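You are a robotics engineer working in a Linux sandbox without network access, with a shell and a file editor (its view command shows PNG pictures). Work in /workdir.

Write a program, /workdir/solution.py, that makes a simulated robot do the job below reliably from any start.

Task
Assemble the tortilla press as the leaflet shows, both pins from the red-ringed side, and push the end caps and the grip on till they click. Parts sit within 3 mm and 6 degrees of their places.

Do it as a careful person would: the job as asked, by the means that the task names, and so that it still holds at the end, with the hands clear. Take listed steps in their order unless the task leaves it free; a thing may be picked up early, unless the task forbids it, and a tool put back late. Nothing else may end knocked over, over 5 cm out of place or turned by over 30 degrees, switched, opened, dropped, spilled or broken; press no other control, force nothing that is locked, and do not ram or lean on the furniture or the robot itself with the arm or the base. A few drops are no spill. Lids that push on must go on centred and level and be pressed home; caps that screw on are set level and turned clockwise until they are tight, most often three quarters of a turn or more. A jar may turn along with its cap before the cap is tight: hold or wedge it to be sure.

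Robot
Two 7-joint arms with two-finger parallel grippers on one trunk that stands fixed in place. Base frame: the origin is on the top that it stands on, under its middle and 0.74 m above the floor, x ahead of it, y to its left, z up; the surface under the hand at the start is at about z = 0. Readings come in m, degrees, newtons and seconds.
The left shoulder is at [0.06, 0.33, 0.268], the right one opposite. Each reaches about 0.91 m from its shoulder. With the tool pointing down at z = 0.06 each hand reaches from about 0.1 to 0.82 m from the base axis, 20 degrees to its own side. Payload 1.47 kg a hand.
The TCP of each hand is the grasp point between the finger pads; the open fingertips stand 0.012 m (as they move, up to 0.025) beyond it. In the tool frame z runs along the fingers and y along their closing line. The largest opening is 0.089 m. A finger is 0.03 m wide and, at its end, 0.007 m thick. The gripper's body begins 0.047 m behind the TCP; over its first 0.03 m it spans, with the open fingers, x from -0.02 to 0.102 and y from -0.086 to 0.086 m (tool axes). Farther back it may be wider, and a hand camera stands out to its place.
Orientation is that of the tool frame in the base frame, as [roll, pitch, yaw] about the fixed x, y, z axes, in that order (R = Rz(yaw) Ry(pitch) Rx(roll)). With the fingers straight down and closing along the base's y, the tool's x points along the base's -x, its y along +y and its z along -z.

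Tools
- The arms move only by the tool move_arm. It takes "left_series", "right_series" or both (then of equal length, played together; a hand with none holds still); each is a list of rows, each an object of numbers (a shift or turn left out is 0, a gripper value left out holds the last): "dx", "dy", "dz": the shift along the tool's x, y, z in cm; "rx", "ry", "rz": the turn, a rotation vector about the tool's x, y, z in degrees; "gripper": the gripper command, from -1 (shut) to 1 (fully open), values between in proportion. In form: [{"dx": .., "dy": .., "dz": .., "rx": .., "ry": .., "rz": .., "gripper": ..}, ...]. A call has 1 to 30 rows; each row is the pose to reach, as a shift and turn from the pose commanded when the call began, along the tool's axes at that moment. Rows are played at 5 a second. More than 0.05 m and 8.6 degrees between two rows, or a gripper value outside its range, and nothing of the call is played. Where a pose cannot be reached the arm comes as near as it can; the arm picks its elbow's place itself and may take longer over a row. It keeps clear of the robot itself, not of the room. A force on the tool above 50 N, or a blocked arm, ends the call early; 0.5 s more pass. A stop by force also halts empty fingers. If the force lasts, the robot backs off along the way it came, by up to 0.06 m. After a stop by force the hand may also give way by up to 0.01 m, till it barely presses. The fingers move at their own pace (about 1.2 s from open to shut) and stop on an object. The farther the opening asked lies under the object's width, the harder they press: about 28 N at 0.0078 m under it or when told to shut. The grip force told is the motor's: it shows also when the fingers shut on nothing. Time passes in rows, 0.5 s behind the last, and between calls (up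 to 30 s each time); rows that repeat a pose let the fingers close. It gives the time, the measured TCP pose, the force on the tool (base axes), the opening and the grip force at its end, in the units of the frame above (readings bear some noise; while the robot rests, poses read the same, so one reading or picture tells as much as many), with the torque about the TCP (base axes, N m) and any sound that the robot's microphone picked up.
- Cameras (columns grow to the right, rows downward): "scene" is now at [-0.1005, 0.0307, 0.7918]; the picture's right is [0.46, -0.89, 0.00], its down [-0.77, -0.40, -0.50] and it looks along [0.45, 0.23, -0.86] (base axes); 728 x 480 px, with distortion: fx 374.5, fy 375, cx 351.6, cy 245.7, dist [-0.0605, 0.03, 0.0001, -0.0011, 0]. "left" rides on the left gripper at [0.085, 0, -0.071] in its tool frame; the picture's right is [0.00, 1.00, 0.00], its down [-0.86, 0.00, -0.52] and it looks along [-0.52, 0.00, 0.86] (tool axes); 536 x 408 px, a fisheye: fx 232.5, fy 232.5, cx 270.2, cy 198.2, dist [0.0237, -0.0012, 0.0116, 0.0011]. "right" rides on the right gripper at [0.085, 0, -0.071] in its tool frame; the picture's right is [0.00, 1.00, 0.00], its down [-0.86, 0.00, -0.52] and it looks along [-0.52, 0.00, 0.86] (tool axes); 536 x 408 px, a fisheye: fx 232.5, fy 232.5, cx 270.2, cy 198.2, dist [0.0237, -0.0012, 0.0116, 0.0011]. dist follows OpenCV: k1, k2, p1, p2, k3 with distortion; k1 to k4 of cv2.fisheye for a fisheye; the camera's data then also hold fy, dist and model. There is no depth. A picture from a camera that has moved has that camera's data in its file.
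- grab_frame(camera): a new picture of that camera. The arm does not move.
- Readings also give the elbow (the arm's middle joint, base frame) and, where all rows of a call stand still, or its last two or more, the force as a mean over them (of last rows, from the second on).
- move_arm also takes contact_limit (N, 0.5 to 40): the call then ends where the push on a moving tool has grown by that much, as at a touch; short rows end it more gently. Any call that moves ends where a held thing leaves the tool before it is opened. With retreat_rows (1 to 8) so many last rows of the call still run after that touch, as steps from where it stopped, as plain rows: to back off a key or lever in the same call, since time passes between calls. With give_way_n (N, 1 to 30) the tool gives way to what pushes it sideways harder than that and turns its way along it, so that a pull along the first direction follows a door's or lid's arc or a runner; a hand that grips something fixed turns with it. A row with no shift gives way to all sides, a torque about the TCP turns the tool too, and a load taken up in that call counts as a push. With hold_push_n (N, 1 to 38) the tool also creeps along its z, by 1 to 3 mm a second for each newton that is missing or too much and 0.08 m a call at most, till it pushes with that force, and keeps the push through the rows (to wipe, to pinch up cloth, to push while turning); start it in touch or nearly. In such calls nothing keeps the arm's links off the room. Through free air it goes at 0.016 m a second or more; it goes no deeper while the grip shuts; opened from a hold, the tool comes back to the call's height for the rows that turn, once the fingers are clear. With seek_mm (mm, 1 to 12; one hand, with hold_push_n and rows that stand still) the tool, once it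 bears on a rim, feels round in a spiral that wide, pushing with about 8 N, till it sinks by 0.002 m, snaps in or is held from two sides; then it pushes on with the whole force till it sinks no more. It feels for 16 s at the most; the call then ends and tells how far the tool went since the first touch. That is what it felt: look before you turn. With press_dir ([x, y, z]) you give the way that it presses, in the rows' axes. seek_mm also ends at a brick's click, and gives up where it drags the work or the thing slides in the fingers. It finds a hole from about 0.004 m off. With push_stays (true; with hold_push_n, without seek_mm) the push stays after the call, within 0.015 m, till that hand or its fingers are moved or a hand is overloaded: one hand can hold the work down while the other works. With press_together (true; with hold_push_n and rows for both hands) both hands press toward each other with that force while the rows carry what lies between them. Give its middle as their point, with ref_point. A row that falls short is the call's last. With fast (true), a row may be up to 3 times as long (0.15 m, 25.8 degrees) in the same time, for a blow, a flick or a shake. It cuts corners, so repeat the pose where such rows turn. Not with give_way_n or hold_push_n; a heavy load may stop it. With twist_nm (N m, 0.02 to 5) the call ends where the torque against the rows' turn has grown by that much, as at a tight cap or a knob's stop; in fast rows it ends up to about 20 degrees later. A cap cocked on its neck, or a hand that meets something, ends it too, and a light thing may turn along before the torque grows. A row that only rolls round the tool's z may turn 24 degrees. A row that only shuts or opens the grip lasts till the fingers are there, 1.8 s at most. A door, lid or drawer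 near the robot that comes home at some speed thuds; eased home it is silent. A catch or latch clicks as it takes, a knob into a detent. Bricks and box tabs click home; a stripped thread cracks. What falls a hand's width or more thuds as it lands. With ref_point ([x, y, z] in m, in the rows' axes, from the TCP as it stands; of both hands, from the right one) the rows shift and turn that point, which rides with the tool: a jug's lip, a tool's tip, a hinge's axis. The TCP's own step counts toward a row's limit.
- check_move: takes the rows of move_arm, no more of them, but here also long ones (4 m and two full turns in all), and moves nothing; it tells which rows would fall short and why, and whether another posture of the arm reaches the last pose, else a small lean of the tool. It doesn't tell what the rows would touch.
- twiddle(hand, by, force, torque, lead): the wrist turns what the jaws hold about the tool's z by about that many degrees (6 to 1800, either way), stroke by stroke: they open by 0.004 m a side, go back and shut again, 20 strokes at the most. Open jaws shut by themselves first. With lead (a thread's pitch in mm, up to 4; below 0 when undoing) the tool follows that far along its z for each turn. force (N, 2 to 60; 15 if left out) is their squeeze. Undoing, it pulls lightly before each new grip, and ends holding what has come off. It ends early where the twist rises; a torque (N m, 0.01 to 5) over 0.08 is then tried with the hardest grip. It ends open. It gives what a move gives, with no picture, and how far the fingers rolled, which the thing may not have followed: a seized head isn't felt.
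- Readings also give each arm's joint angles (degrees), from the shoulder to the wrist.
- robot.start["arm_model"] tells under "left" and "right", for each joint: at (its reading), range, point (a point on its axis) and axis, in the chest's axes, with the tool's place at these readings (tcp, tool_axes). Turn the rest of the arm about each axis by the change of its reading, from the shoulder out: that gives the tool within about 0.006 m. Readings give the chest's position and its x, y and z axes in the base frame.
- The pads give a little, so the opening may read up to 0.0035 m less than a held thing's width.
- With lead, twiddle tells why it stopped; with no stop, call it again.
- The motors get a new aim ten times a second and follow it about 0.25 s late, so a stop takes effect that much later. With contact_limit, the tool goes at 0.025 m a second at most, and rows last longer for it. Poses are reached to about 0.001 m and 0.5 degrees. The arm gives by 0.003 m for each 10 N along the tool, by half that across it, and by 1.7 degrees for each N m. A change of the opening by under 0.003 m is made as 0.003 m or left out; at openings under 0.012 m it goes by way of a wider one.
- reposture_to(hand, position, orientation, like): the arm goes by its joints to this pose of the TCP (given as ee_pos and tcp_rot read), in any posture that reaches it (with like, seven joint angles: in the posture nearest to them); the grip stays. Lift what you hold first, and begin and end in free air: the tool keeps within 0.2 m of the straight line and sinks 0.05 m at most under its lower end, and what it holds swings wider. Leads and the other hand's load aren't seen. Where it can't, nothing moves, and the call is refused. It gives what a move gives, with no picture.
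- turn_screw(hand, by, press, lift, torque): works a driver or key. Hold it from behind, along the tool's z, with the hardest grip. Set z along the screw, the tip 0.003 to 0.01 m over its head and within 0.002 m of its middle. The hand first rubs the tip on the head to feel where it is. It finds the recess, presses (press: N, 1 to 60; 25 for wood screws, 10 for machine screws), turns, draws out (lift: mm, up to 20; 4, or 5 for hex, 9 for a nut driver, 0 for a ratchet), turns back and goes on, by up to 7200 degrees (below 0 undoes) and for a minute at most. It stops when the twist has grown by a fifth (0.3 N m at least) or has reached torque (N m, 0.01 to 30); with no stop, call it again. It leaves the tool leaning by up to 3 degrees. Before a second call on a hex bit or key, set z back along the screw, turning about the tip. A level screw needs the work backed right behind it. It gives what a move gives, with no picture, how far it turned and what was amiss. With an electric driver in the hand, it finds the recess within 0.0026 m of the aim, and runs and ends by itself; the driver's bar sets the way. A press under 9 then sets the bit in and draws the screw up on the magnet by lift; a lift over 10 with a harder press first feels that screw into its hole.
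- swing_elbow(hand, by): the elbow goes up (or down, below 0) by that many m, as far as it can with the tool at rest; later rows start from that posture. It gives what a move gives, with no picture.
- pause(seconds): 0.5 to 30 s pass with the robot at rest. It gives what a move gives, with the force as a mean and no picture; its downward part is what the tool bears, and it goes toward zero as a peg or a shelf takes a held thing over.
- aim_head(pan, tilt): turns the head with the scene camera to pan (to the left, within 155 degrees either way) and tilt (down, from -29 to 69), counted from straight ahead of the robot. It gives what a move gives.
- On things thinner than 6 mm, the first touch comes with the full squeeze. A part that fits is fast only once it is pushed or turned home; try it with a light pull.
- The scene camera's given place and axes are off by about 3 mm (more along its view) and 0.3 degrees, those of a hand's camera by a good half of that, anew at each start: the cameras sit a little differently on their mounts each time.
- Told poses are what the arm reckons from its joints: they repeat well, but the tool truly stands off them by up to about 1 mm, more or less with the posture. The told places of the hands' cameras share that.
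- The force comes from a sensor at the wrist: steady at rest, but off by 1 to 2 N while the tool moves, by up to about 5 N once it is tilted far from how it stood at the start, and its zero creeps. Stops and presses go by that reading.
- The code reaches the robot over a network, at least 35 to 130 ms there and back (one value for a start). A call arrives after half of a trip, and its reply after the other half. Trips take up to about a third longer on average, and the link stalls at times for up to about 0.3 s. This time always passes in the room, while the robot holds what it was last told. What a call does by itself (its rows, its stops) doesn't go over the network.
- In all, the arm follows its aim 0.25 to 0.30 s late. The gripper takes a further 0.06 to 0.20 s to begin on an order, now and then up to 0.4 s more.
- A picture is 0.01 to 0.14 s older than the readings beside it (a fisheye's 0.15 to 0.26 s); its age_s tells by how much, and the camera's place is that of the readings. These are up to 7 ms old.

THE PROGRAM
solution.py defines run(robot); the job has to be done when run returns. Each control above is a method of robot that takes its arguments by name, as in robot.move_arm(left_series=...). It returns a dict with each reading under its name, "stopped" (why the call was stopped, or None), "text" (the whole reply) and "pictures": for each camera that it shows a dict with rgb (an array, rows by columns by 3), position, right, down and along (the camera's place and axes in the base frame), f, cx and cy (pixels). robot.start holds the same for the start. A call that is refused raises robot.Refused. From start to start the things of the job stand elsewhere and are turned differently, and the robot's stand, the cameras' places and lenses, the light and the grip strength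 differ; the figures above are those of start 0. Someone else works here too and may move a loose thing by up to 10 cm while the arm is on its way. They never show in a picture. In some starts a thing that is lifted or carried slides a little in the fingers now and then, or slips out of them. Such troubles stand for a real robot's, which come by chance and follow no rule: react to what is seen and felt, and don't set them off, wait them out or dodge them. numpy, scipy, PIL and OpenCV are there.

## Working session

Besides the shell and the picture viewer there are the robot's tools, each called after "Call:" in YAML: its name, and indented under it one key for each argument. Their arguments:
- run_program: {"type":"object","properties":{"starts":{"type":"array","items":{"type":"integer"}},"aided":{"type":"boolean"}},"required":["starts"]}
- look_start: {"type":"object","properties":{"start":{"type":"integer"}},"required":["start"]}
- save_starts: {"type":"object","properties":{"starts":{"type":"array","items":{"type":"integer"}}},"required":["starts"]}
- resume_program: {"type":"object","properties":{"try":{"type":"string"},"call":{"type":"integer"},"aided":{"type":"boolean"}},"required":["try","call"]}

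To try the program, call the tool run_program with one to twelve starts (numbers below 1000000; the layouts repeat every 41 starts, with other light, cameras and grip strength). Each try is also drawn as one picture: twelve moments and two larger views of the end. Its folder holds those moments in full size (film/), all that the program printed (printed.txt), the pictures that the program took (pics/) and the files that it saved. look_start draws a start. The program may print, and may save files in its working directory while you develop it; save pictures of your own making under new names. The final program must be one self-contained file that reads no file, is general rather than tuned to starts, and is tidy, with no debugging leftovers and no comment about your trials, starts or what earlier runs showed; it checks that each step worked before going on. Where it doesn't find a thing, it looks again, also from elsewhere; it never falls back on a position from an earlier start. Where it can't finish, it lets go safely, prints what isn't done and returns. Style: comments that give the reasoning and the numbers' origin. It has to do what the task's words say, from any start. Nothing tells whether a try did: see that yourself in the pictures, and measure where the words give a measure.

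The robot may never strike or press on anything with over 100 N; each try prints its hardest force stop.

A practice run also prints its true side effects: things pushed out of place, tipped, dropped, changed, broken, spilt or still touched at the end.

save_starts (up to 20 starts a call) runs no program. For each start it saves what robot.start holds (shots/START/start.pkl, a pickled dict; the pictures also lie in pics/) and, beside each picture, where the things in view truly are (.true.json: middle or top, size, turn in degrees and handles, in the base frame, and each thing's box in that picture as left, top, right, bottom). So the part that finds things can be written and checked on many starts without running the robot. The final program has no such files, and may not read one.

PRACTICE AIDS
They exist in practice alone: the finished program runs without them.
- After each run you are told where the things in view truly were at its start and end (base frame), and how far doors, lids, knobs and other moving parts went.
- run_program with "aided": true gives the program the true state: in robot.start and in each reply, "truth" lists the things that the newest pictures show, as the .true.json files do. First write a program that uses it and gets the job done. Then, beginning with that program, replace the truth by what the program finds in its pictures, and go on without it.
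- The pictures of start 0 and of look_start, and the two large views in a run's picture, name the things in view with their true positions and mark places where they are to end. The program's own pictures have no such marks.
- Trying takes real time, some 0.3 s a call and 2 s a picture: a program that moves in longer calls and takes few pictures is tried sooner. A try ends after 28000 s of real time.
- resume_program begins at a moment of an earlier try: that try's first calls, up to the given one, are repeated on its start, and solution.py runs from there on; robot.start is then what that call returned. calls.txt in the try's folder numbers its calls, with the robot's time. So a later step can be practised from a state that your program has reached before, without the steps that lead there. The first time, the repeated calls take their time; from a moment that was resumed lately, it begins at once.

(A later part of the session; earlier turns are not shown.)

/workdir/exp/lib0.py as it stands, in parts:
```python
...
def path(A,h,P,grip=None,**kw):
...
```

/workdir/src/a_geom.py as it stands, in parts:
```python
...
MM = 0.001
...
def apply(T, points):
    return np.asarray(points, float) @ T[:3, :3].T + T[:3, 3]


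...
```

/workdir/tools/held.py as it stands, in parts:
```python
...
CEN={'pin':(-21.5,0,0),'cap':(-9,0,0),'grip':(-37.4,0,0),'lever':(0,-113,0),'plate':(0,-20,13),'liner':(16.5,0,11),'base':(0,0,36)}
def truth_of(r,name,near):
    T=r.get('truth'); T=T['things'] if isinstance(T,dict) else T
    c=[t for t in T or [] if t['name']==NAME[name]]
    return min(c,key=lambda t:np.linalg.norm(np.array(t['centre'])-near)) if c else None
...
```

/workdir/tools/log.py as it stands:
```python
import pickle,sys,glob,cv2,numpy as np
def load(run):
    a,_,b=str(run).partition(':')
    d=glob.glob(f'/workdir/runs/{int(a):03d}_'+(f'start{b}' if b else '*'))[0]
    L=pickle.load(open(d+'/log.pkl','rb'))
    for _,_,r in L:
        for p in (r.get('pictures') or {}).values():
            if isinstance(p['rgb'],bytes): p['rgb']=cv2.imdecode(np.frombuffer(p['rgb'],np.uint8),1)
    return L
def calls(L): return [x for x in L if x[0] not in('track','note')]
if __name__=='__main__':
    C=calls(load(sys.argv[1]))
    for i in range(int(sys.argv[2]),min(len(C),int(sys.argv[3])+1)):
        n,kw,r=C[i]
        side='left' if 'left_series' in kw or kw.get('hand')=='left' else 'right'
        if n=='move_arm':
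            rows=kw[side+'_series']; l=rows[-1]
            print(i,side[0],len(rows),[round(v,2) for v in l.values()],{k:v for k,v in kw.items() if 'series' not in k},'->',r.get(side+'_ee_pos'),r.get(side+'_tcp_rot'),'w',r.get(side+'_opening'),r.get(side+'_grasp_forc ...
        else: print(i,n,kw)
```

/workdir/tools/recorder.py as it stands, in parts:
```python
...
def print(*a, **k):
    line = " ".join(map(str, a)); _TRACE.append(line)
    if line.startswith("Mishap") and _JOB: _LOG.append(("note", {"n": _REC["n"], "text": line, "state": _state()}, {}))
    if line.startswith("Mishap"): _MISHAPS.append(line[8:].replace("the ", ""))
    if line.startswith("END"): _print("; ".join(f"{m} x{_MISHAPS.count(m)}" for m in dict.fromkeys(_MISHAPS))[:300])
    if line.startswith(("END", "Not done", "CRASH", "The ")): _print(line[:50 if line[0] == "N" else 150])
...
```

View /tmp/show.png

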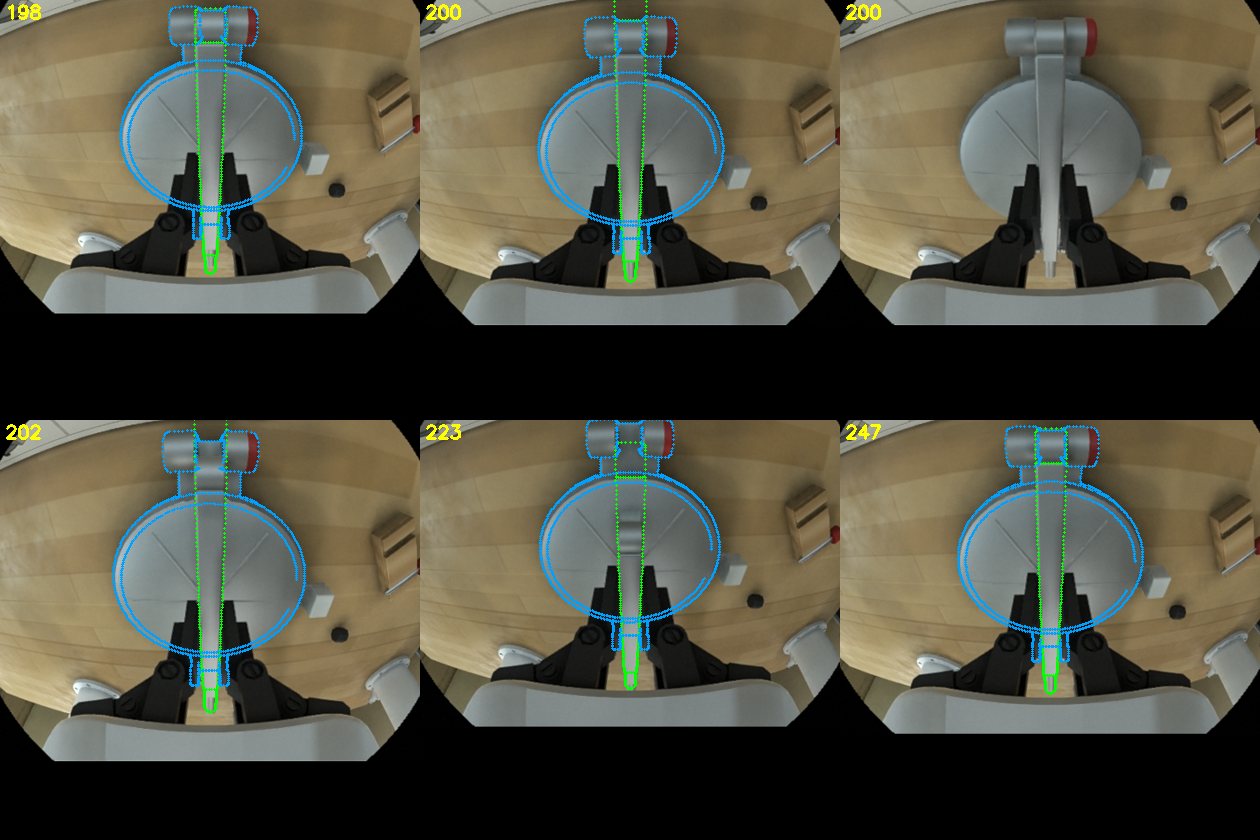

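```bash
cd /workdir && export OMP_NUM_THREADS=1 OPENBLAS_NUM_THREADS=1 && ls -d runs/0[12]* | awk -F'[/_]' '{print $2}' | uniq -c | tr '\n' ' '; cat > tools/levers.py <<'E'
"""levers.py RUN...: held lever, first measurement after each grip, against the truth"""
import sys,glob,os; sys.path.insert(0,'/workdir/tools')
from held import *
for run in sys.argv[1:]:
  for d in sorted(glob.glob(f'/workdir/runs/{int(run):03d}_*')):
    if not os.path.exists(d+'/log.pkl'): continue
    st=d.split('start')[-1]; L=load(f'{run}:{st}'); C=calls(L); prev=False
    for x in L:
        if x[0]=='track' and x[1]['name']=='lever':
            t=x[1]; c=np.array(CEN['lever'])*MM
            if t['held']:
                tr=truth_of(C[t['n']][2],'lever',apply(t['after'],c))
                if tr is None: continue
                e0,e1=[(np.array(tr['centre'])-apply(t[k],c))@t[k][:3,:3]*1000 for k in ('before','after')]
                pitch=Rotation.from_matrix(t['after'][:3,:3]).as_euler('xyz',True)
                if (not prev and (abs(tr['tilt']-90)>1 or abs(e0).max()>1.8)) or abs(e1-e0).max()>1.5:
                    print(run,st,t['n'],'first' if not prev else '',t['ok'],np.round(t['scores'],2),'before',e0.round(1),'after',e1.round(1),'tilt',tr['tilt'],'est',pitch[0].round(1))
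            prev=t['held']
E
python3 tools/levers.py 17 18 19 20 21 22 23 24 25 27 2>&1 | cut -c1-170
```

```text
      1 010       1 011       1 012       1 013       1 014       1 015       3 016       8 017       8 018       8 019      10 020      12 021       4 022      12 023      12 024      12 025       6 026      12 027 18 1 103 first True [0.68 0.72] before [ 0.5  3.3 -0.4] after [0.6 3.1 0.3] tilt 90 est 0.5
18 3 133 first True [0.74 0.77] before [-1.2 -1.9  0.4] after [-1.2 -1.6  0.2] tilt 90 est -0.2
19 11 176 first True [0.5 0.6] before [-0.3 -3.2 -0.3] after [ 0.1 -1.6  2. ] tilt 90 est -0.8
19 15 129  True [0.5  0.58] before [-0.1 -1.1  0.1] after [ 0.2 -0.2  2.5] tilt 90 est -1.3
20 18 188 first True [0.75 0.76] before [ 1.4 -1.8  0.6] after [ 1.6 -1.6  0.5] tilt 90 est 0.4
20 19 214 first True [0.56 0.56] before [-1.  -2.5 -2.4] after [-0.9 -2.4 -2.5] tilt 91 est 0.2
20 23 236 first True [0.69 0.84] before [ 0.2 -1.4 -3.3] after [ 0.5 -0.8  1.4] tilt 92 est 0.2
20 26 181 first True [0.7  0.76] before [-0.5 -1.6 -0.6] after [-0.  -0.6  1.5] tilt 90 est -1.2
21 30 205 first True [0.58 0.53] before [  0.8 -10.6   0. ] after [  1.  -11.    0.2] tilt 90 est 0.2
21 35 110 first True [0.65 0.65] before [-0.3 -1.8  0. ] after [-0.3 -1.5 -0.3] tilt 90 est 0.4
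22 21 40 first True [0.18 0.35 0.67] before [0.4 0.1 0.1] after [  0.4  -3.1 -17.1] tilt 90 est 0.7
22 30 37 first True [0.5  0.5  0.83] before [-0.7 -4.  -2.4] after [ -1.1  -5.5 -13.7] tilt 90 est 5.7
22 30 65 first True [0.32 0.3  0.77] before [ 0.  -1.5  0.4] after [ -0.5   0.6 -20.2] tilt 90 est -1.6
22 30 78 first True [0.31 0.31 0.78] before [ 0.3 -2.3  0.3] after [ -0.2   0.2 -20.6] tilt 90 est -1.7
22 30 91 first True [0.31 0.28 0.78] before [-0.1 -2.9  0.1] after [ -0.6  -0.  -21. ] tilt 90 est -2.1
22 30 104 first True [0.29 0.27 0.77] before [ 0.3 -3.8  0.1] after [ -0.3  -0.1 -21.5] tilt 90 est -2.9
22 30 117 first True [0.26 0.29 0.75] before [-0.  -3.7  0.5] after [ -0.6  -0.1 -21. ] tilt 90 est -2.6
22 30 130 first True [0.31 0.28 0.77] before [ 0.3 -2.6  0.5] after [ -0.2   0.7 -20.9] tilt 90 est -2.9
22 30 143 first True [0.31 0.31 0.79] before [-0.2 -2.3  0.8] after [ -0.7   0.3 -20.3] tilt 90 est -2.0
23 11 143 first True [0.51 0.51 0.59] before [-0.4 -2.8  0.6] after [-0.  -1.3  2.8] tilt 90 est -1.1
23 21 124 first True [0.52 0.52 0.56 0.56 0.64] before [ 0.2 -1.  -3.9] after [ 0.5 -1.7 -0.3] tilt 92 est 2.0
23 33 223 first True [0.71 0.71 0.68] before [ 0.6 -2.3  0.2] after [ 0.6 -2.4  0.2] tilt 90 est 0.2
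23 37 130 first True [0.68 0.68 0.64] before [-0.1 -0.4 -2.8] after [-0.2 -0.1 -2.9] tilt 92 est 0.2
23 4 143 first True [0.64 0.65 0.76] before [ 0.4 -1.4  1. ] after [ 0.6 -0.6  5.4] tilt 90 est -3.9
24 33 194 first True [0.73 0.73 0.66] before [ 0.6 -1.9 -0.1] after [ 0.6 -1.9  0.1] tilt 90 est 0.1
24 48 170 first True [0.65 0.64 0.7 ] before [ 0.6 -1.5 -0.8] after [ 0.8 -0.5  1.9] tilt 90 est -1.6
24 48 172  True [0.68 0.68 0.73] before [0.3 0.4 2.3] after [0.2 1.3 5.6] tilt 91 est -2.6
24 48 188 first True [0.61 0.61 0.71] before [ 0.3 -1.3 -0.2] after [0.4 0.1 3.1] tilt 90 est -1.6
24 49 176 first True [0.64 0.71 0.74] before [-0.1 -1.1 -2.2] after [ 0.  -0.2 -2. ] tilt 91 est -0.3
25 54 140 first True [0.5  0.5  0.52 0.53 0.27] before [-0.4 -3.2  0.6] after [-0.4 -2.9  0.5] tilt 90 est 0.3
25 57 163 first True [0.77 0.77 0.81] before [ 0.5 -1.9 -0.4] after [ 0.5 -1.8 -0.4] tilt 91 est 0.2
25 59 158 first True [0.72 0.72 0.8 ] before [ 1.3 -0.1  0.1] after [1.4 0.6 3.8] tilt 90 est -2.6
27 52 166 first True [0.62 0.62 0.64] before [ 0.6 -0.3 -2. ] after [ 0.8 -0.1 -1.7] tilt 91 est 0.2
27 52 168  True [0.64 0.64 0.77] before [ 1.  -0.2 -2.1] after [1.3 0.5 6. ] tilt 91 est 1.8
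27 64 191  True [0.53 0.54 0.6 ] before [ 0.3 -1.7 -0.7] after [ 0.4 -1.1  1.5] tilt 92 est 1.2
27 65 198 first True [0.63 0.63 0.54] before [-0.6  0.7 -3.6] after [-0.7  0.5 -3.5] tilt 92 est 0.1
27 65 200  True [0.64 0.64 0.57] before [-0.4  0.1 -4.1] after [ -0.4 -12.7  -4. ] tilt 92 est 0.2
27 65 202  True [0.64 0.64 0.67] before [ -0.3 -12.5  -3.7] after [ -0.2 -27.7  -3.6] tilt 92 est 0.1
27 65 223 first True [0.51 0.51 0.44 0.52 0.26] before [ -0.3 -44.3  -0.9] after [  0.  -36.   -0.7] tilt 90 est -0.1
27 65 225  True [0.54 0.55 0.54 0.57 0.25] before [ -0.2 -36.2  -0.3] after [ -0.1 -29.5  -0.2] tilt 90 est 0.4
27 65 227  True [0.61 0.61 0.52] before [  0.4 -29.1  -0.1] after [  0.4 -26.3  -0.1] tilt 90 est -0.3
27 65 229  True [0.61 0.61 0.57] before [  0.3 -26.1  -0.8] after [  0.3 -24.   -0.5] tilt 90 est -0.2
27 67 205 first True [0.68 0.68 0.79] before [1.2 0.5 0.6] after [1.5 1.7 3.3] tilt 90 est -1.8
27 68 339 first True [0.61 0.61 0.68] before [-0.2 -1.3  0.1] after [-0.3 -0.3 -1.7] tilt 90 est -6.4
27 68 398  True [0.62 0.62 0.69] before [-0.7 -1.1  0.8] after [-0.5 -0.7 -4.8] tilt 90 est -2.6
27 68 454 first True [0.68 0.68 0.74] before [-0.2 -0.4  0.3] after [-0.1  0.6 -3.5] tilt 90 est -4.5
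27 71 196  True [0.45 0.51 0.54 0.54 0.71] before [-0.1  0.7 -3.9] after [-0.7  0.2  0.7] tilt 96 est 4.9
27 72 252 first True [0.56 0.56 0.56] before [ 0.3 -1.8 -0.8] after [ 0.4 -1.4 -0.7] tilt 90 est 0.7
```

```bash
cd /workdir && export OMP_NUM_THREADS=1 OPENBLAS_NUM_THREADS=1 && grep -n -A32 "pick lever" runs/027_start71/trace.txt | cut -c1-150 | head -60; echo; sed -n 95,140p runs/027_start68/trace.txt | cut -c1-150; echo; grep -A90 "true_up" runs/027_start64/trace.txt | cut -c1-150 | head -90
```

```text
97:#160 t=275.4 pick lever left lean 0 at (199.6 106.0 8.0 | 0.0 0.0 -42.5)
98-   swing {'hand': 'left', 'by': 0.048244838429443486} [35.4, -40.0, 14.0, 141.6, 9.3, 77.7, 55.2]
99-   swing {'hand': 'left', 'by': 0.03735593555274718} [59.1, -37.1, 11.5, 145.6, 7.7, 70.9, 113.2]
100-   #167 track lever True 0.96/0.96/0.96 n=170 d=(0.7 -0.2 0.0 | 0.0 0.0 -0.1)
101-   #168 t=289.6 l lim=6 F=[-0.4, 0.1, 0.1] w=0.0256 
102-#171 t=293.3 present left
103-   #175 track lever held True 0.69/0.69/0.66 n=108 d=(-0.1 -0.2 -0.5 | -0.3 -0.0 -0.1)
104-   #175 track base True 0.82/0.82/0.54 n=124 d=(1.1 -0.9 0.1 | 0.0 0.0 -0.1)
105-   #176 t=301.4 l lim=5 F=[-0.3, -0.2, -1.2] w=0.012 
106-   #177 track lever held True 0.67/0.67/0.65 n=104 d=(0.1 -0.1 -0.2 | -0.1 -0.0 -0.1)
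107-   #177 track base True 0.84/0.84/0.54 n=133 d=(0.0 0.2 0.0 | 0.0 0.0 -0.0)
108-   #178 t=303.2 l lim=5 F=[-0.4, -0.2, -0.7] w=0.012 
109-   #179 t=304.7 l lim=4 F=[-0.4, -0.2, -0.9] w=0.012 TOUCH
110-   #180 t=305.9 l lim=4 F=[0.1, -0.1, -0.9] w=0.012 TOUCH
111-   lowered to 10.2
112-   #181 t=307.5 l lim=10 F=[-0.2, -0.1, -1.2] w=0.012 
113-   #182 track lever held True 0.53/0.60/0.61 n=98 d=(-0.2 -0.8 0.8 | 0.4 0.0 0.2)
114-   #182 track base True 0.85/0.85/0.45 n=124 d=(0.1 -0.3 -0.0 | 0.0 0.0 0.0)
115-   #183 t=309.4 l lim=5 F=[-0.7, 0.0, -1.0] w=0.012 
116-   #184 t=310.9 l lim=4 F=[-0.8, -0.8, -0.4] w=0.012 TOUCH
117-   #185 t=312.5 l lim=4 F=[0.6, -0.9, -1.3] w=0.012 TOUCH
118-   lowered to 3.8
119-   #186 t=314.3 l lim=10 F=[-0.1, -0.1, -1.2] w=0.012 
120-   #187 track lever held True 0.59/0.59/0.61 n=104 d=(0.2 -0.3 0.2 | 0.2 -0.0 -0.2)
121-   #187 track base True 0.80/0.80/0.47 n=118 d=(-0.1 0.2 0.0 | 0.0 0.0 0.0)
122-   #188 t=316.2 l lim=5 F=[-0.8, 0.2, -1.0] w=0.012 
123-   #189 track lever held True 0.60/0.60/0.60 n=101 d=(0.0 -0.1 0.0 | 0.0 0.0 -0.1)
124-   #189 track base True 0.82/0.82/0.44 n=151 d=(0.0 0.1 0.0 | 0.0 0.0 -0.0)
125-   #190 t=318.0 l lim=5 F=[-0.7, 0.1, -0.9] w=0.012 
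126-   #191 t=319.6 l lim=4 F=[-0.2, 0.0, -1.2] w=0.012 TOUCH
127-   #192 t=321.0 l lim=4 F=[0.4, -0.2, -0.1] w=0.012 TOUCH
128-   lowered to 7.9
129-   #193 t=322.8 l lim=10 F=[-0.4, 0.0, -1.2] w=0.012 

   short by 1.6
   #156 track pin True 0.49/0.50/0.95 n=62 d=(6.2 0.3 -0.3 | 0.0 0.0 0.5)
   #157 t=249.9 l lim=10 F=[-0.3, 0.0, 0.3] w=0.0208 
   #158 track pin True 0.94/0.94/0.94 n=60 d=(0.3 -0.4 -0.2 | 0.0 0.0 0.0)
   seated pin False (5.2 -0.1 -0.7 | 0.0 0.0 0.3)
#158 t=249.9 recover 
#159 t=251.7 lay left
   #164 track cap held True 0.98/0.99/0.99 n=26 d=(-0.1 -0.0 0.0 | 0.0 -0.0 -0.0)
   #165 t=262.5 l lim=4 F=[-0.3, 0.3, 1.1] w=0.0208 TOUCH
   lowered to -0.7
#167 t=266.1 pick pin right lean 0 at (264.4 181.1 38.1 | 0.0 0.0 -132.8)
   #175 track pin True 0.97/0.96/0.96 n=39 d=(-0.8 -0.2 0.0 | 0.0 0.0 0.6)
   #176 t=284.9 r lim=6 F=[0.1, 0.2, 0.0] w=0.0332 
   #179 t=291.3 r lim=8 F=[0.0, 0.3, -0.2] w=0.0192 
#180 t=292.7 present right
   #182 track pin held True 0.88/0.88/0.91 n=48 d=(0.1 -0.1 -0.3 | 0.0 0.1 0.2)
   #182 track base True 0.93/0.92/0.93 n=144 d=(-0.1 -0.6 0.0 | 0.0 0.0 0.1)
   #183 t=297.5 r lim=5 F=[-0.2, 0.1, -0.1] w=0.0192 
   #184 track pin held True 0.75/0.75/0.79/0.79/0.33 n=46 d=(0.1 -0.0 -0.2 | 0.0 0.1 -0.1)
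   #184 track base True 0.90/0.90/0.90 n=129 d=(0.1 0.2 0.0 | 0.0 0.0 -0.0)
   #185 t=299.9 r lim=5 F=[-0.1, 0.0, -0.4] w=0.0192 
   #186 t=304.3 r lim=5 F=[-1.8, -1.3, -0.1] w=0.0192 
   short by -0.5
   #189 track base True 0.76/0.76/0.76 n=259 d=(-0.6 -0.4 0.1 | 0.0 0.0 0.1)
   #189 track pin True 0.91/0.90/0.91 n=30 d=(-0.9 0.1 -0.2 | 0.0 0.0 -0.2)
   seated pin True (-0.9 0.1 -0.2 | 0.0 0.0 -0.2)
#189 t=306.9 pick cap left lean 12 at (120.3 -93.1 9.7 | 0.0 3.0 -112.7)
   #195 track cap True 0.99/0.99/0.99 n=39 d=(1.3 0.6 0.1 | 0.1 0.0 -1.3)
   #196 t=321.1 l lim=6 F=[-0.3, 0.1, 0.5] w=0.0344 
#199 t=324.7 present left
   #203 track cap held True 0.98/0.98/0.99 n=26 d=(-0.1 -0.0 0.1 | 0.0 -0.0 -0.0)
   #203 track base True 0.93/0.94/0.93 n=144 d=(0.5 0.7 -0.0 | 0.0 0.0 -0.1)
   #204 t=334.0 l lim=5 F=[-0.5, -0.1, 0.5] w=0.0208 
   #205 track cap held True 0.98/0.98/0.99 n=21 d=(-0.1 -0.0 -0.1 | 0.0 0.0 -0.0)
   #205 track base True 0.97/0.97/0.97 n=112 d=(0.1 -0.1 -0.1 | 0.0 0.0 -0.1)
   #206 t=335.6 l lim=5 F=[-0.4, 0.2, 0.4] w=0.0208 
   #207 t=337.6 l lim=5 F=[0.7, 0.1, -0.2] w=0.0208 
   short by 1.1
   #208 track pin True 0.29/0.48/0.57/0.52/0.84 n=64 d=(8.6 0.1 -0.2 | 0.0 0.0 0.8)
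   #209 t=339.8 l lim=10 F=[-0.5, -0.1, 0.5] w=0.0208 
   #210 track pin True 0.94/0.94/0.94 n=42 d=(0.4 -0.2 -0.1 | 0.0 0.0 -0.0)
   seated pin False (8.1 0.1 -0.4 | 0.0 0.0 0.6)
#210 t=339.8 recover 
#211 t=341.4 lay left
   #216 track cap held True 0.99/0.99/0.99 n=26 d=(-0.1 -0.0 -0.0 | 0.0 0.0 -0.0)
   #217 t=351.4 l lim=4 F=[-0.2, 0.4, 1.2] w=0.0208 TOUCH

#286 t=474.7 true_up 
   #290 track base True 0.33/0.77/0.76 n=202 d=(0.6 4.7 0.1 | 0.0 0.0 -0.6)
   #290 track plate True 0.72/0.74/0.85 n=220 d=(-3.3 2.4 3.5 | 0.0 0.0 0.8)
   askew plate 2.7 (-2.9 2.9 3.1 | 0.0 0.0 0.5)
   #290 track grip True 0.90/0.90/0.99 n=26 d=(-3.5 -0.6 -0.1 | 0.0 0.0 -0.3)
   askew grip 0.5 (-3.5 -0.6 -0.1 | 0.0 0.0 -0.3)
   swing {'hand': 'left', 'by': 0.03341969413532563} [61.8, -28.2, -22.3, 155.4, -13.2, 51.5, -97.8]
   #297 track base True 0.83/0.83/0.83 n=203 d=(0.5 0.1 0.0 | 0.0 0.0 -0.3)
   #297 track plate True 0.25/0.49/0.81 n=214 d=(2.7 -7.2 -1.0 | 0.0 0.0 0.2)
   askew plate 0.2 (-0.0 -4.3 2.0 | 0.0 0.0 0.7)
   #298 t=496.2 l lim=6 F=[0.2, -0.7, -0.3] w=0.03 
   #306 track base True 0.81/0.81/0.81 n=190 d=(0.0 0.3 0.1 | 0.0 0.0 -0.0)
   #306 track plate True 0.65/0.67/0.69 n=221 d=(0.8 -0.1 -0.1 | 0.0 0.0 -0.1)
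   askew plate 0.7 (0.8 -0.1 -0.1 | 0.0 0.0 -0.1)
   #306 track grip True 0.97/0.97/0.98 n=63 d=(1.5 -0.9 -0.4 | 0.0 0.0 0.5)
   askew grip 1.7 (-2.1 -1.6 -0.5 | 0.0 0.0 0.2)
   #309 track base True 0.90/0.90/0.90 n=132 d=(-0.2 -0.2 -0.0 | 0.0 0.0 -0.1)
   #309 track grip True 0.91/0.91/0.92 n=77 d=(0.5 -0.0 -0.2 | 0.0 0.0 0.3)
   askew grip 1.9 (-1.6 -1.6 -0.7 | 0.0 0.0 0.5)
   #310 t=515.2 l lim=6 F=[-0.1, -0.8, -0.4] w=0.0356 
   #317 track base True 0.81/0.81/0.81 n=205 d=(0.1 0.0 -0.0 | 0.0 0.0 0.2)
   #317 track plate True 0.69/0.69/0.77 n=226 d=(1.6 3.7 2.7 | 0.0 0.0 -0.8)
   askew plate 2.1 (2.4 3.6 2.6 | 0.0 0.0 -0.9)
   #317 track grip True 0.92/0.92/0.91 n=33 d=(-0.3 -1.2 -0.1 | 0.0 0.0 0.3)
   askew grip 1.4 (-0.3 -1.2 -0.1 | 0.0 0.0 0.3)
   #321 track base True 0.81/0.81/0.81 n=223 d=(-0.2 -0.4 -0.0 | 0.0 0.0 -0.1)
   #321 track plate True 0.25/0.53/0.79 n=227 d=(-2.3 -8.0 -1.0 | 0.0 0.0 0.4)
   askew plate 0.2 (-0.0 -4.4 1.6 | 0.0 0.0 -0.5)
   #322 t=534.1 l lim=6 F=[-0.2, -0.9, -0.3] w=0.0297 
   #330 track base True 0.80/0.80/0.81 n=190 d=(0.4 0.6 0.1 | 0.0 0.0 -0.0)
   #330 track plate True 0.63/0.63/0.72 n=223 d=(3.9 -0.2 2.6 | 0.0 0.0 -1.8)
   askew plate 3.2 (3.9 -0.2 2.6 | 0.0 0.0 -1.8)
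   #330 track grip True 0.95/0.95/0.97 n=63 d=(-0.2 1.2 -0.0 | 0.0 0.0 -0.3)
   askew grip 0.0 (-0.5 -0.0 -0.1 | 0.0 0.0 -0.0)
   #333 track base True 0.88/0.88/0.88 n=201 d=(-0.3 -0.4 -0.0 | 0.0 0.0 0.0)
   #333 track plate True 0.35/0.53/0.80 n=218 d=(-3.7 -4.3 -0.8 | 0.0 0.0 0.7)
   askew plate 0.4 (0.0 -4.4 1.8 | 0.0 0.0 -1.1)
   #334 t=552.2 l lim=6 F=[-0.3, -0.6, -0.4] w=0.0297 
Mishap: the plate or the lever doesn't stay straight
#339 t=558.2 recover 
#339 t=558.2 true_up 
   #342 track base True 0.80/0.80/0.80 n=187 d=(0.0 -0.1 -0.1 | 0.0 0.0 -0.0)
   #342 track plate True 0.64/0.69/0.70 n=221 d=(2.2 1.1 0.5 | 0.0 0.0 -0.7)
   askew plate 2.0 (2.2 1.1 0.5 | 0.0 0.0 -0.7)
   #342 track grip True 0.96/0.96/0.96 n=63 d=(-0.1 -0.9 -0.2 | 0.0 0.0 0.1)
   askew grip 1.0 (-0.6 -0.9 -0.4 | 0.0 0.0 0.1)
   #346 track base True 0.81/0.81/0.81 n=193 d=(-0.2 0.7 0.1 | 0.0 0.0 -0.0)
   #346 track plate True 0.64/0.72/0.71 n=237 d=(-1.8 2.3 1.0 | 0.0 0.0 -1.0)
   askew plate 0.1 (0.5 3.4 1.5 | 0.0 0.0 -1.7)
   #347 t=571.4 l lim=6 F=[-0.2, -0.9, -0.3] w=0.03 
   #354 track base True 0.79/0.80/0.80 n=205 d=(0.4 -0.2 0.0 | 0.0 0.0 0.2)
   #354 track plate True 0.68/0.67/0.76 n=224 d=(2.6 3.5 2.5 | 0.0 0.0 -0.8)
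   askew plate 2.3 (2.6 3.5 2.5 | 0.0 0.0 -0.8)
   #354 track grip True 0.91/0.92/0.90 n=33 d=(-0.3 -0.0 -0.1 | 0.0 0.0 0.4)
   askew grip 1.3 (-0.8 -1.0 -0.4 | 0.0 0.0 0.4)
   #358 track base True 0.79/0.79/0.79 n=226 d=(-0.3 -0.8 -0.0 | 0.0 0.0 -0.2)
   #358 track plate True 0.47/0.56/0.83 n=224 d=(-2.2 -7.8 -0.6 | 0.0 0.0 0.0)
   askew plate 0.0 (0.2 -4.3 2.0 | 0.0 0.0 -0.7)
   #359 t=590.4 l lim=6 F=[-0.1, -0.9, -0.3] w=0.03 
   #367 track base True 0.82/0.82/0.82 n=187 d=(0.6 0.5 0.1 | 0.0 0.0 0.2)
   #367 track plate True 0.61/0.61/0.72 n=224 d=(3.9 -0.2 2.6 | 0.0 0.0 -1.6)
   askew plate 3.3 (3.9 -0.2 2.6 | 0.0 0.0 -1.6)
   #367 track grip True 0.96/0.96/0.96 n=63 d=(0.2 1.0 -0.1 | 0.0 0.0 -0.2)
   askew grip 0.2 (-0.7 0.0 -0.5 | 0.0 0.0 0.2)
   #370 track base True 0.87/0.86/0.86 n=204 d=(-0.9 -0.5 -0.0 | 0.0 0.0 -0.3)
   #370 track plate True 0.39/0.55/0.85 n=209 d=(-3.6 -4.3 -0.9 | 0.0 0.0 0.9)
   askew plate 0.1 (0.1 -4.4 1.7 | 0.0 0.0 -0.7)
   #371 t=608.8 l lim=6 F=[-0.1, -0.7, -0.4] w=0.0297 
   #379 track base True 0.82/0.82/0.81 n=188 d=(0.7 0.5 0.0 | 0.0 0.0 0.1)
   #379 track plate True 0.63/0.61/0.72 n=224 d=(3.8 -0.2 2.8 | 0.0 0.0 -1.8)
   askew plate 3.1 (3.8 -0.2 2.8 | 0.0 0.0 -1.8)
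   #379 track grip True 0.96/0.96/0.96 n=63 d=(0.1 0.7 -0.1 | 0.0 0.0 -0.2)
   askew grip 0.7 (-0.5 0.7 -0.6 | 0.0 0.0 0.0)
   #382 track base True 0.89/0.89/0.90 n=198 d=(-0.2 -0.3 -0.0 | 0.0 0.0 -0.0)
   #382 track plate True 0.33/0.58/0.80 n=210 d=(-3.5 -4.3 -0.9 | 0.0 0.0 0.8)
   askew plate 0.3 (0.1 -4.3 1.9 | 0.0 0.0 -1.0)
   #383 t=626.5 l lim=6 F=[-0.2, -0.8, -0.2] w=0.03 
Mishap: the plate or the lever doesn't stay straight
#388 t=632.9 recover 
#388 t=632.9 true_up 
   #391 track base True 0.80/0.80/0.80 n=187 d=(0.3 0.1 0.1 | 0.0 0.0 0.0)
   #391 track plate True 0.63/0.61/0.73 n=225 d=(3.8 -0.3 2.7 | 0.0 0.0 -1.6)
   askew plate 3.3 (3.8 -0.3 2.7 | 0.0 0.0 -1.6)
   #391 track grip True 0.96/0.96/0.97 n=63 d=(-0.3 -0.4 -0.1 | 0.0 0.0 -0.1)
   askew grip 0.4 (-0.8 0.3 -0.7 | 0.0 0.0 -0.1)
   #394 track base True 0.89/0.89/0.88 n=191 d=(-0.3 0.4 0.0 | 0.0 0.0 -0.0)
   #394 track plate True 0.37/0.53/0.82 n=208 d=(-3.6 -4.2 -0.6 | 0.0 0.0 0.6)
   askew plate 0.2 (0.2 -4.4 2.1 | 0.0 0.0 -1.0)
   #395 t=645.0 l lim=6 F=[-0.4, -1.0, -0.3] w=0.0297 
   #403 track base True 0.78/0.78/0.78 n=187 d=(0.3 -0.0 0.0 | 0.0 0.0 0.1)
```

```bash
cd /workdir && export OMP_NUM_THREADS=1 OPENBLAS_NUM_THREADS=1 && python3 tools/show.py 27:64 plate 150 330 330r 333 333r 306 354; grep -A60 "true_up" runs/027_start64/trace.txt | tail -0; tail -22 runs/027_start64/trace.txt | cut -c1-130; cat src/d_camera.py | sed -n 75,198p
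```

```text
   #391 track grip True 0.96/0.96/0.97 n=63 d=(-0.3 -0.4 -0.1 | 0.0 0.0 -0.1)
   askew grip 0.4 (-0.8 0.3 -0.7 | 0.0 0.0 -0.1)
   #394 track base True 0.89/0.89/0.88 n=191 d=(-0.3 0.4 0.0 | 0.0 0.0 -0.0)
   #394 track plate True 0.37/0.53/0.82 n=208 d=(-3.6 -4.2 -0.6 | 0.0 0.0 0.6)
   askew plate 0.2 (0.2 -4.4 2.1 | 0.0 0.0 -1.0)
   #395 t=645.0 l lim=6 F=[-0.4, -1.0, -0.3] w=0.0297 
   #403 track base True 0.78/0.78/0.78 n=187 d=(0.3 -0.0 0.0 | 0.0 0.0 0.1)
   #403 track plate True 0.63/0.68/0.70 n=221 d=(2.1 1.3 0.6 | 0.0 0.0 -0.6)
   askew plate 1.9 (2.1 1.3 0.6 | 0.0 0.0 -0.6)
   #403 track grip True 0.97/0.98/0.98 n=63 d=(-0.2 -1.1 -0.2 | 0.0 0.0 0.2)
   askew grip 0.8 (-1.0 -0.8 -0.9 | 0.0 0.0 0.0)
   #406 track base True 0.87/0.87/0.87 n=216 d=(-0.4 -0.7 0.0 | 0.0 0.0 -0.1)
   #406 track plate True 0.56/0.57/0.79 n=222 d=(-1.6 -5.6 1.6 | 0.0 0.0 -0.5)
   askew plate 0.0 (0.4 -4.2 2.1 | 0.0 0.0 -1.1)
   #407 t=663.7 l lim=6 F=[-0.3, -0.8, -0.3] w=0.03 
   #415 track base True 0.80/0.80/0.80 n=190 d=(0.4 0.7 0.0 | 0.0 0.0 0.0)
   #415 track plate True 0.62/0.64/0.65 n=221 d=(0.8 0.4 -0.1 | 0.0 0.0 -0.5)
   askew plate 0.7 (0.8 0.4 -0.1 | 0.0 0.0 -0.5)
   #415 track grip True 0.98/0.98/0.98 n=63 d=(-0.1 0.6 -0.1 | 0.0 0.0 0.1)
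   askew grip 0.2 (-1.2 -0.2 -1.0 | 0.0 0.0 0.1)
Done: the press is assembled.
END calls=415 t=674.1 cpu=64
    def project(self, points):
        x, y, z = np.moveaxis((points - self.frame[:3, 3]) @ self.frame[:3, :3], -1, 0)
        k = self.dist
        if self.fisheye:
            r = np.maximum(np.hypot(x, y), 1e-12)
            t = np.minimum(np.arctan2(r, z), 1.6)
            t2 = t * t
            s = t * (1 + t2 * (k[0] + t2 * (k[1] + t2 * (k[2] + t2 * k[3])))) / r
            return np.stack([x * s, y * s], -1) * self.focal + self.centre
        z = np.maximum(z, 0.3 * np.hypot(x, y) + 1e-9)
        x, y = x / z, y / z
        r2 = x * x + y * y
        s = 1 + r2 * (k[0] + r2 * (k[1] + r2 * k[4]))
        return np.stack([x * s + 2 * k[2] * x * y + k[3] * (r2 + 2 * x * x),
                         y * s + k[2] * (r2 + 2 * y * y) + 2 * k[3] * x * y], -1) * self.focal + self.centre

    def density(self, points, normal):
        """About how many pixels the picture has for a square millimetre of a face at each point."""
        rays = self.frame[:3, 3] - points
        return (self.focal[0] * MM) ** 2 * np.maximum(rays @ normal, 0) / np.linalg.norm(rays, axis=-1) ** 3

    def shows(self, pixels, blind=None, border=3):
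        blind = self.blind if blind is None else blind
        u, v = np.round(np.moveaxis(pixels, -1, 0)).astype(int)
        inside = (u >= border) & (v >= border) & (u < self.width - border) & (v < self.height - border)
        return inside & ~blind[np.clip(v, 0, self.height - 1), np.clip(u, 0, self.width - 1)]

    @staticmethod
    def sample(image, pixels):
        grid = pixels.reshape(len(pixels), -1, 2).astype(np.float32)
        values = cv2.remap(image, grid, None, cv2.INTER_LINEAR, borderMode=cv2.BORDER_REPLICATE)
        return values.reshape(pixels.shape[:-1] + image.shape[2:])


class Edges:
    """The edges of a shape at pose T @ offset that show in a picture, with the picture's edges near each."""

    def __init__(self, picture, shape, T, reach, screens=(), offset=np.eye(4)):
        self.picture = picture
        eye, T = picture.frame[:3, 3], T @ offset
        index, outline = shape.edges_from(apply(inv(T), eye))
        points = apply(T, shape.points[index])
        pixels = picture.project(points)
        along = picture.project(points + 1e-4 * shape.tangents[index] @ T[:3, :3].T) - pixels
        keep = picture.shows(pixels)
        for other, place in screens:
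            keep &= ~other.hides(apply(inv(place), eye), apply(inv(place), points), skin=-0.6 * MM)
        self.index, self.pixels, along = index[keep], pixels[keep], along[keep]
        self.points = apply(offset, shape.points[self.index])
        # A sample counts by the picture length it stands for, up to 3 pixels.
        span = np.linalg.norm(along, axis=1) / 1e-4 * shape.length[self.index]
        self.weight = np.minimum(span / 3, 1) * np.where(outline[keep], 1.0, 0.6) * shape.trust[self.index]
        along = unit(along)
        self.normals = np.stack([-along[:, 1], along[:, 0]], 1)
        self.offsets = self.strength = np.zeros((len(self.index), 1))
        if len(self.index):
            self.search(along, reach)

    def search(self, along, reach):
        steps = np.arange(-2 * reach - 2, 2 * reach + 3) * 0.5
        grid = (self.pixels[:, None, None] + steps[None, :, None, None] * self.normals[:, None, None]
                + np.array([-1.0, 0.0, 1.0])[None, None, :, None] * along[:, None, None])
        profile = self.picture.sample(self.picture.tones, grid).mean(2)
        slope = np.linalg.norm(profile[:, 2:] - profile[:, :-2], axis=2)
        slope /= 20 + 0.8 * profile[:, 1:-1, 0].mean(1, keepdims=True)
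        a, b, c = slope[:, :-2], slope[:, 1:-1], slope[:, 2:]
        peaks = np.where((b > a) & (b >= c), b, 0)
        places = steps[2:-2] + 0.25 * (c - a) / np.maximum(2 * b - a - c, 1e-9) * (peaks > 0)
        best = np.argsort(-peaks, axis=1)[:, :4]
        self.offsets = np.take_along_axis(places, best, 1)
        # Grain and the seams of the wood stay under 2 % a pixel; 12 % is a clear edge.
        self.strength = np.clip((np.take_along_axis(peaks, best, 1) - 0.02) / 0.10, 0, 1.5)

    def miss(self, T):
        return np.sum((self.picture.project(apply(T, self.points)) - self.pixels) * self.normals, 1)

    def pull(self, T, blur):
        """Per sample: how far (pixels) the nearby edges pull, how surely, and how well one matches."""
        away = self.offsets - self.miss(T)[:, None]
        match = self.strength * np.exp(-0.5 * (away / blur) ** 2)
        total = match.sum(1)
        return np.sum(match * away, 1) / np.maximum(total, 1e-9), self.weight * total / (total + 0.15), total


class Fit:
    """The pose near T at which a shape's edges match the pictures best.

    spread tells how far the pose may be off along and about the axes of the pivot (mm, degrees; 0 holds it),
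    reach how far to look for edges (pixels). Screens (shape, pose) hide edges; riders (shape, offset) move
    along and count too. score is the share of the expected edges that were found, count their amount."""

    def __init__(self, shape, T, pictures, spread, reach=8, screens=(), pivot=None, riders=()):
        pivot = level(T) if pivot is None else pivot
        spread = np.array(spread, float) * ([MM] * 3 + [np.pi / 180] * 3)
        basis, held, bodies = np.diag(spread)[:, spread > 0], inv(pivot) @ T, [(shape, np.eye(4)), *riders]

        def place(x):
            return pivot @ pose(basis[:3] @ x, from_rotvec(basis[3:] @ x)) @ held

        def edges_near(T, reach):
            return [Edges(picture, own, T, reach, [*screens, *((s, T @ o) for s, o in bodies if o is not offset)], offset)
                    for picture in pictures for own, offset in bodies]

        x = np.zeros(basis.shape[1])
        for blur in [b for b in (8, 5, 3, 2) if b <= reach / 2] + [1.2, 0.7]:
            seen = edges_near(T, int(max(3, 2.2 * blur)))
            for _ in range(4):
                normal, push, nudged = np.eye(len(x)), -x, [place(x + d) for d in 1e-3 * np.eye(len(x))]
                for edges in seen:
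                    away, weight, _ = edges.pull(T, blur)
                    here = edges.miss(T)
                    slope = np.stack([edges.miss(other) - here for other in nudged], 1) / 1e-3
                    # Neighbouring samples err alike, so each counts as if it were 2 pixels off.
                    weighted = slope.T * weight / max(blur, 2.0) ** 2
                    normal, push = normal + weighted @ slope, push + weighted @ away
                x = x + np.linalg.solve(normal, push)
                T = place(x)
        self.pose, seen = T, edges_near(T, 3)
        self.count = sum(e.weight.sum() for e in seen)
        self.score = sum(e.weight @ np.minimum(e.pull(T, 0.9)[2], 1) for e in seen) / max(self.count, 1e-9)

    def evidence(self):
        """The amount of matching edges beyond the 30 % that chance gives."""
        return (self.score - 0.3) * self.count
```

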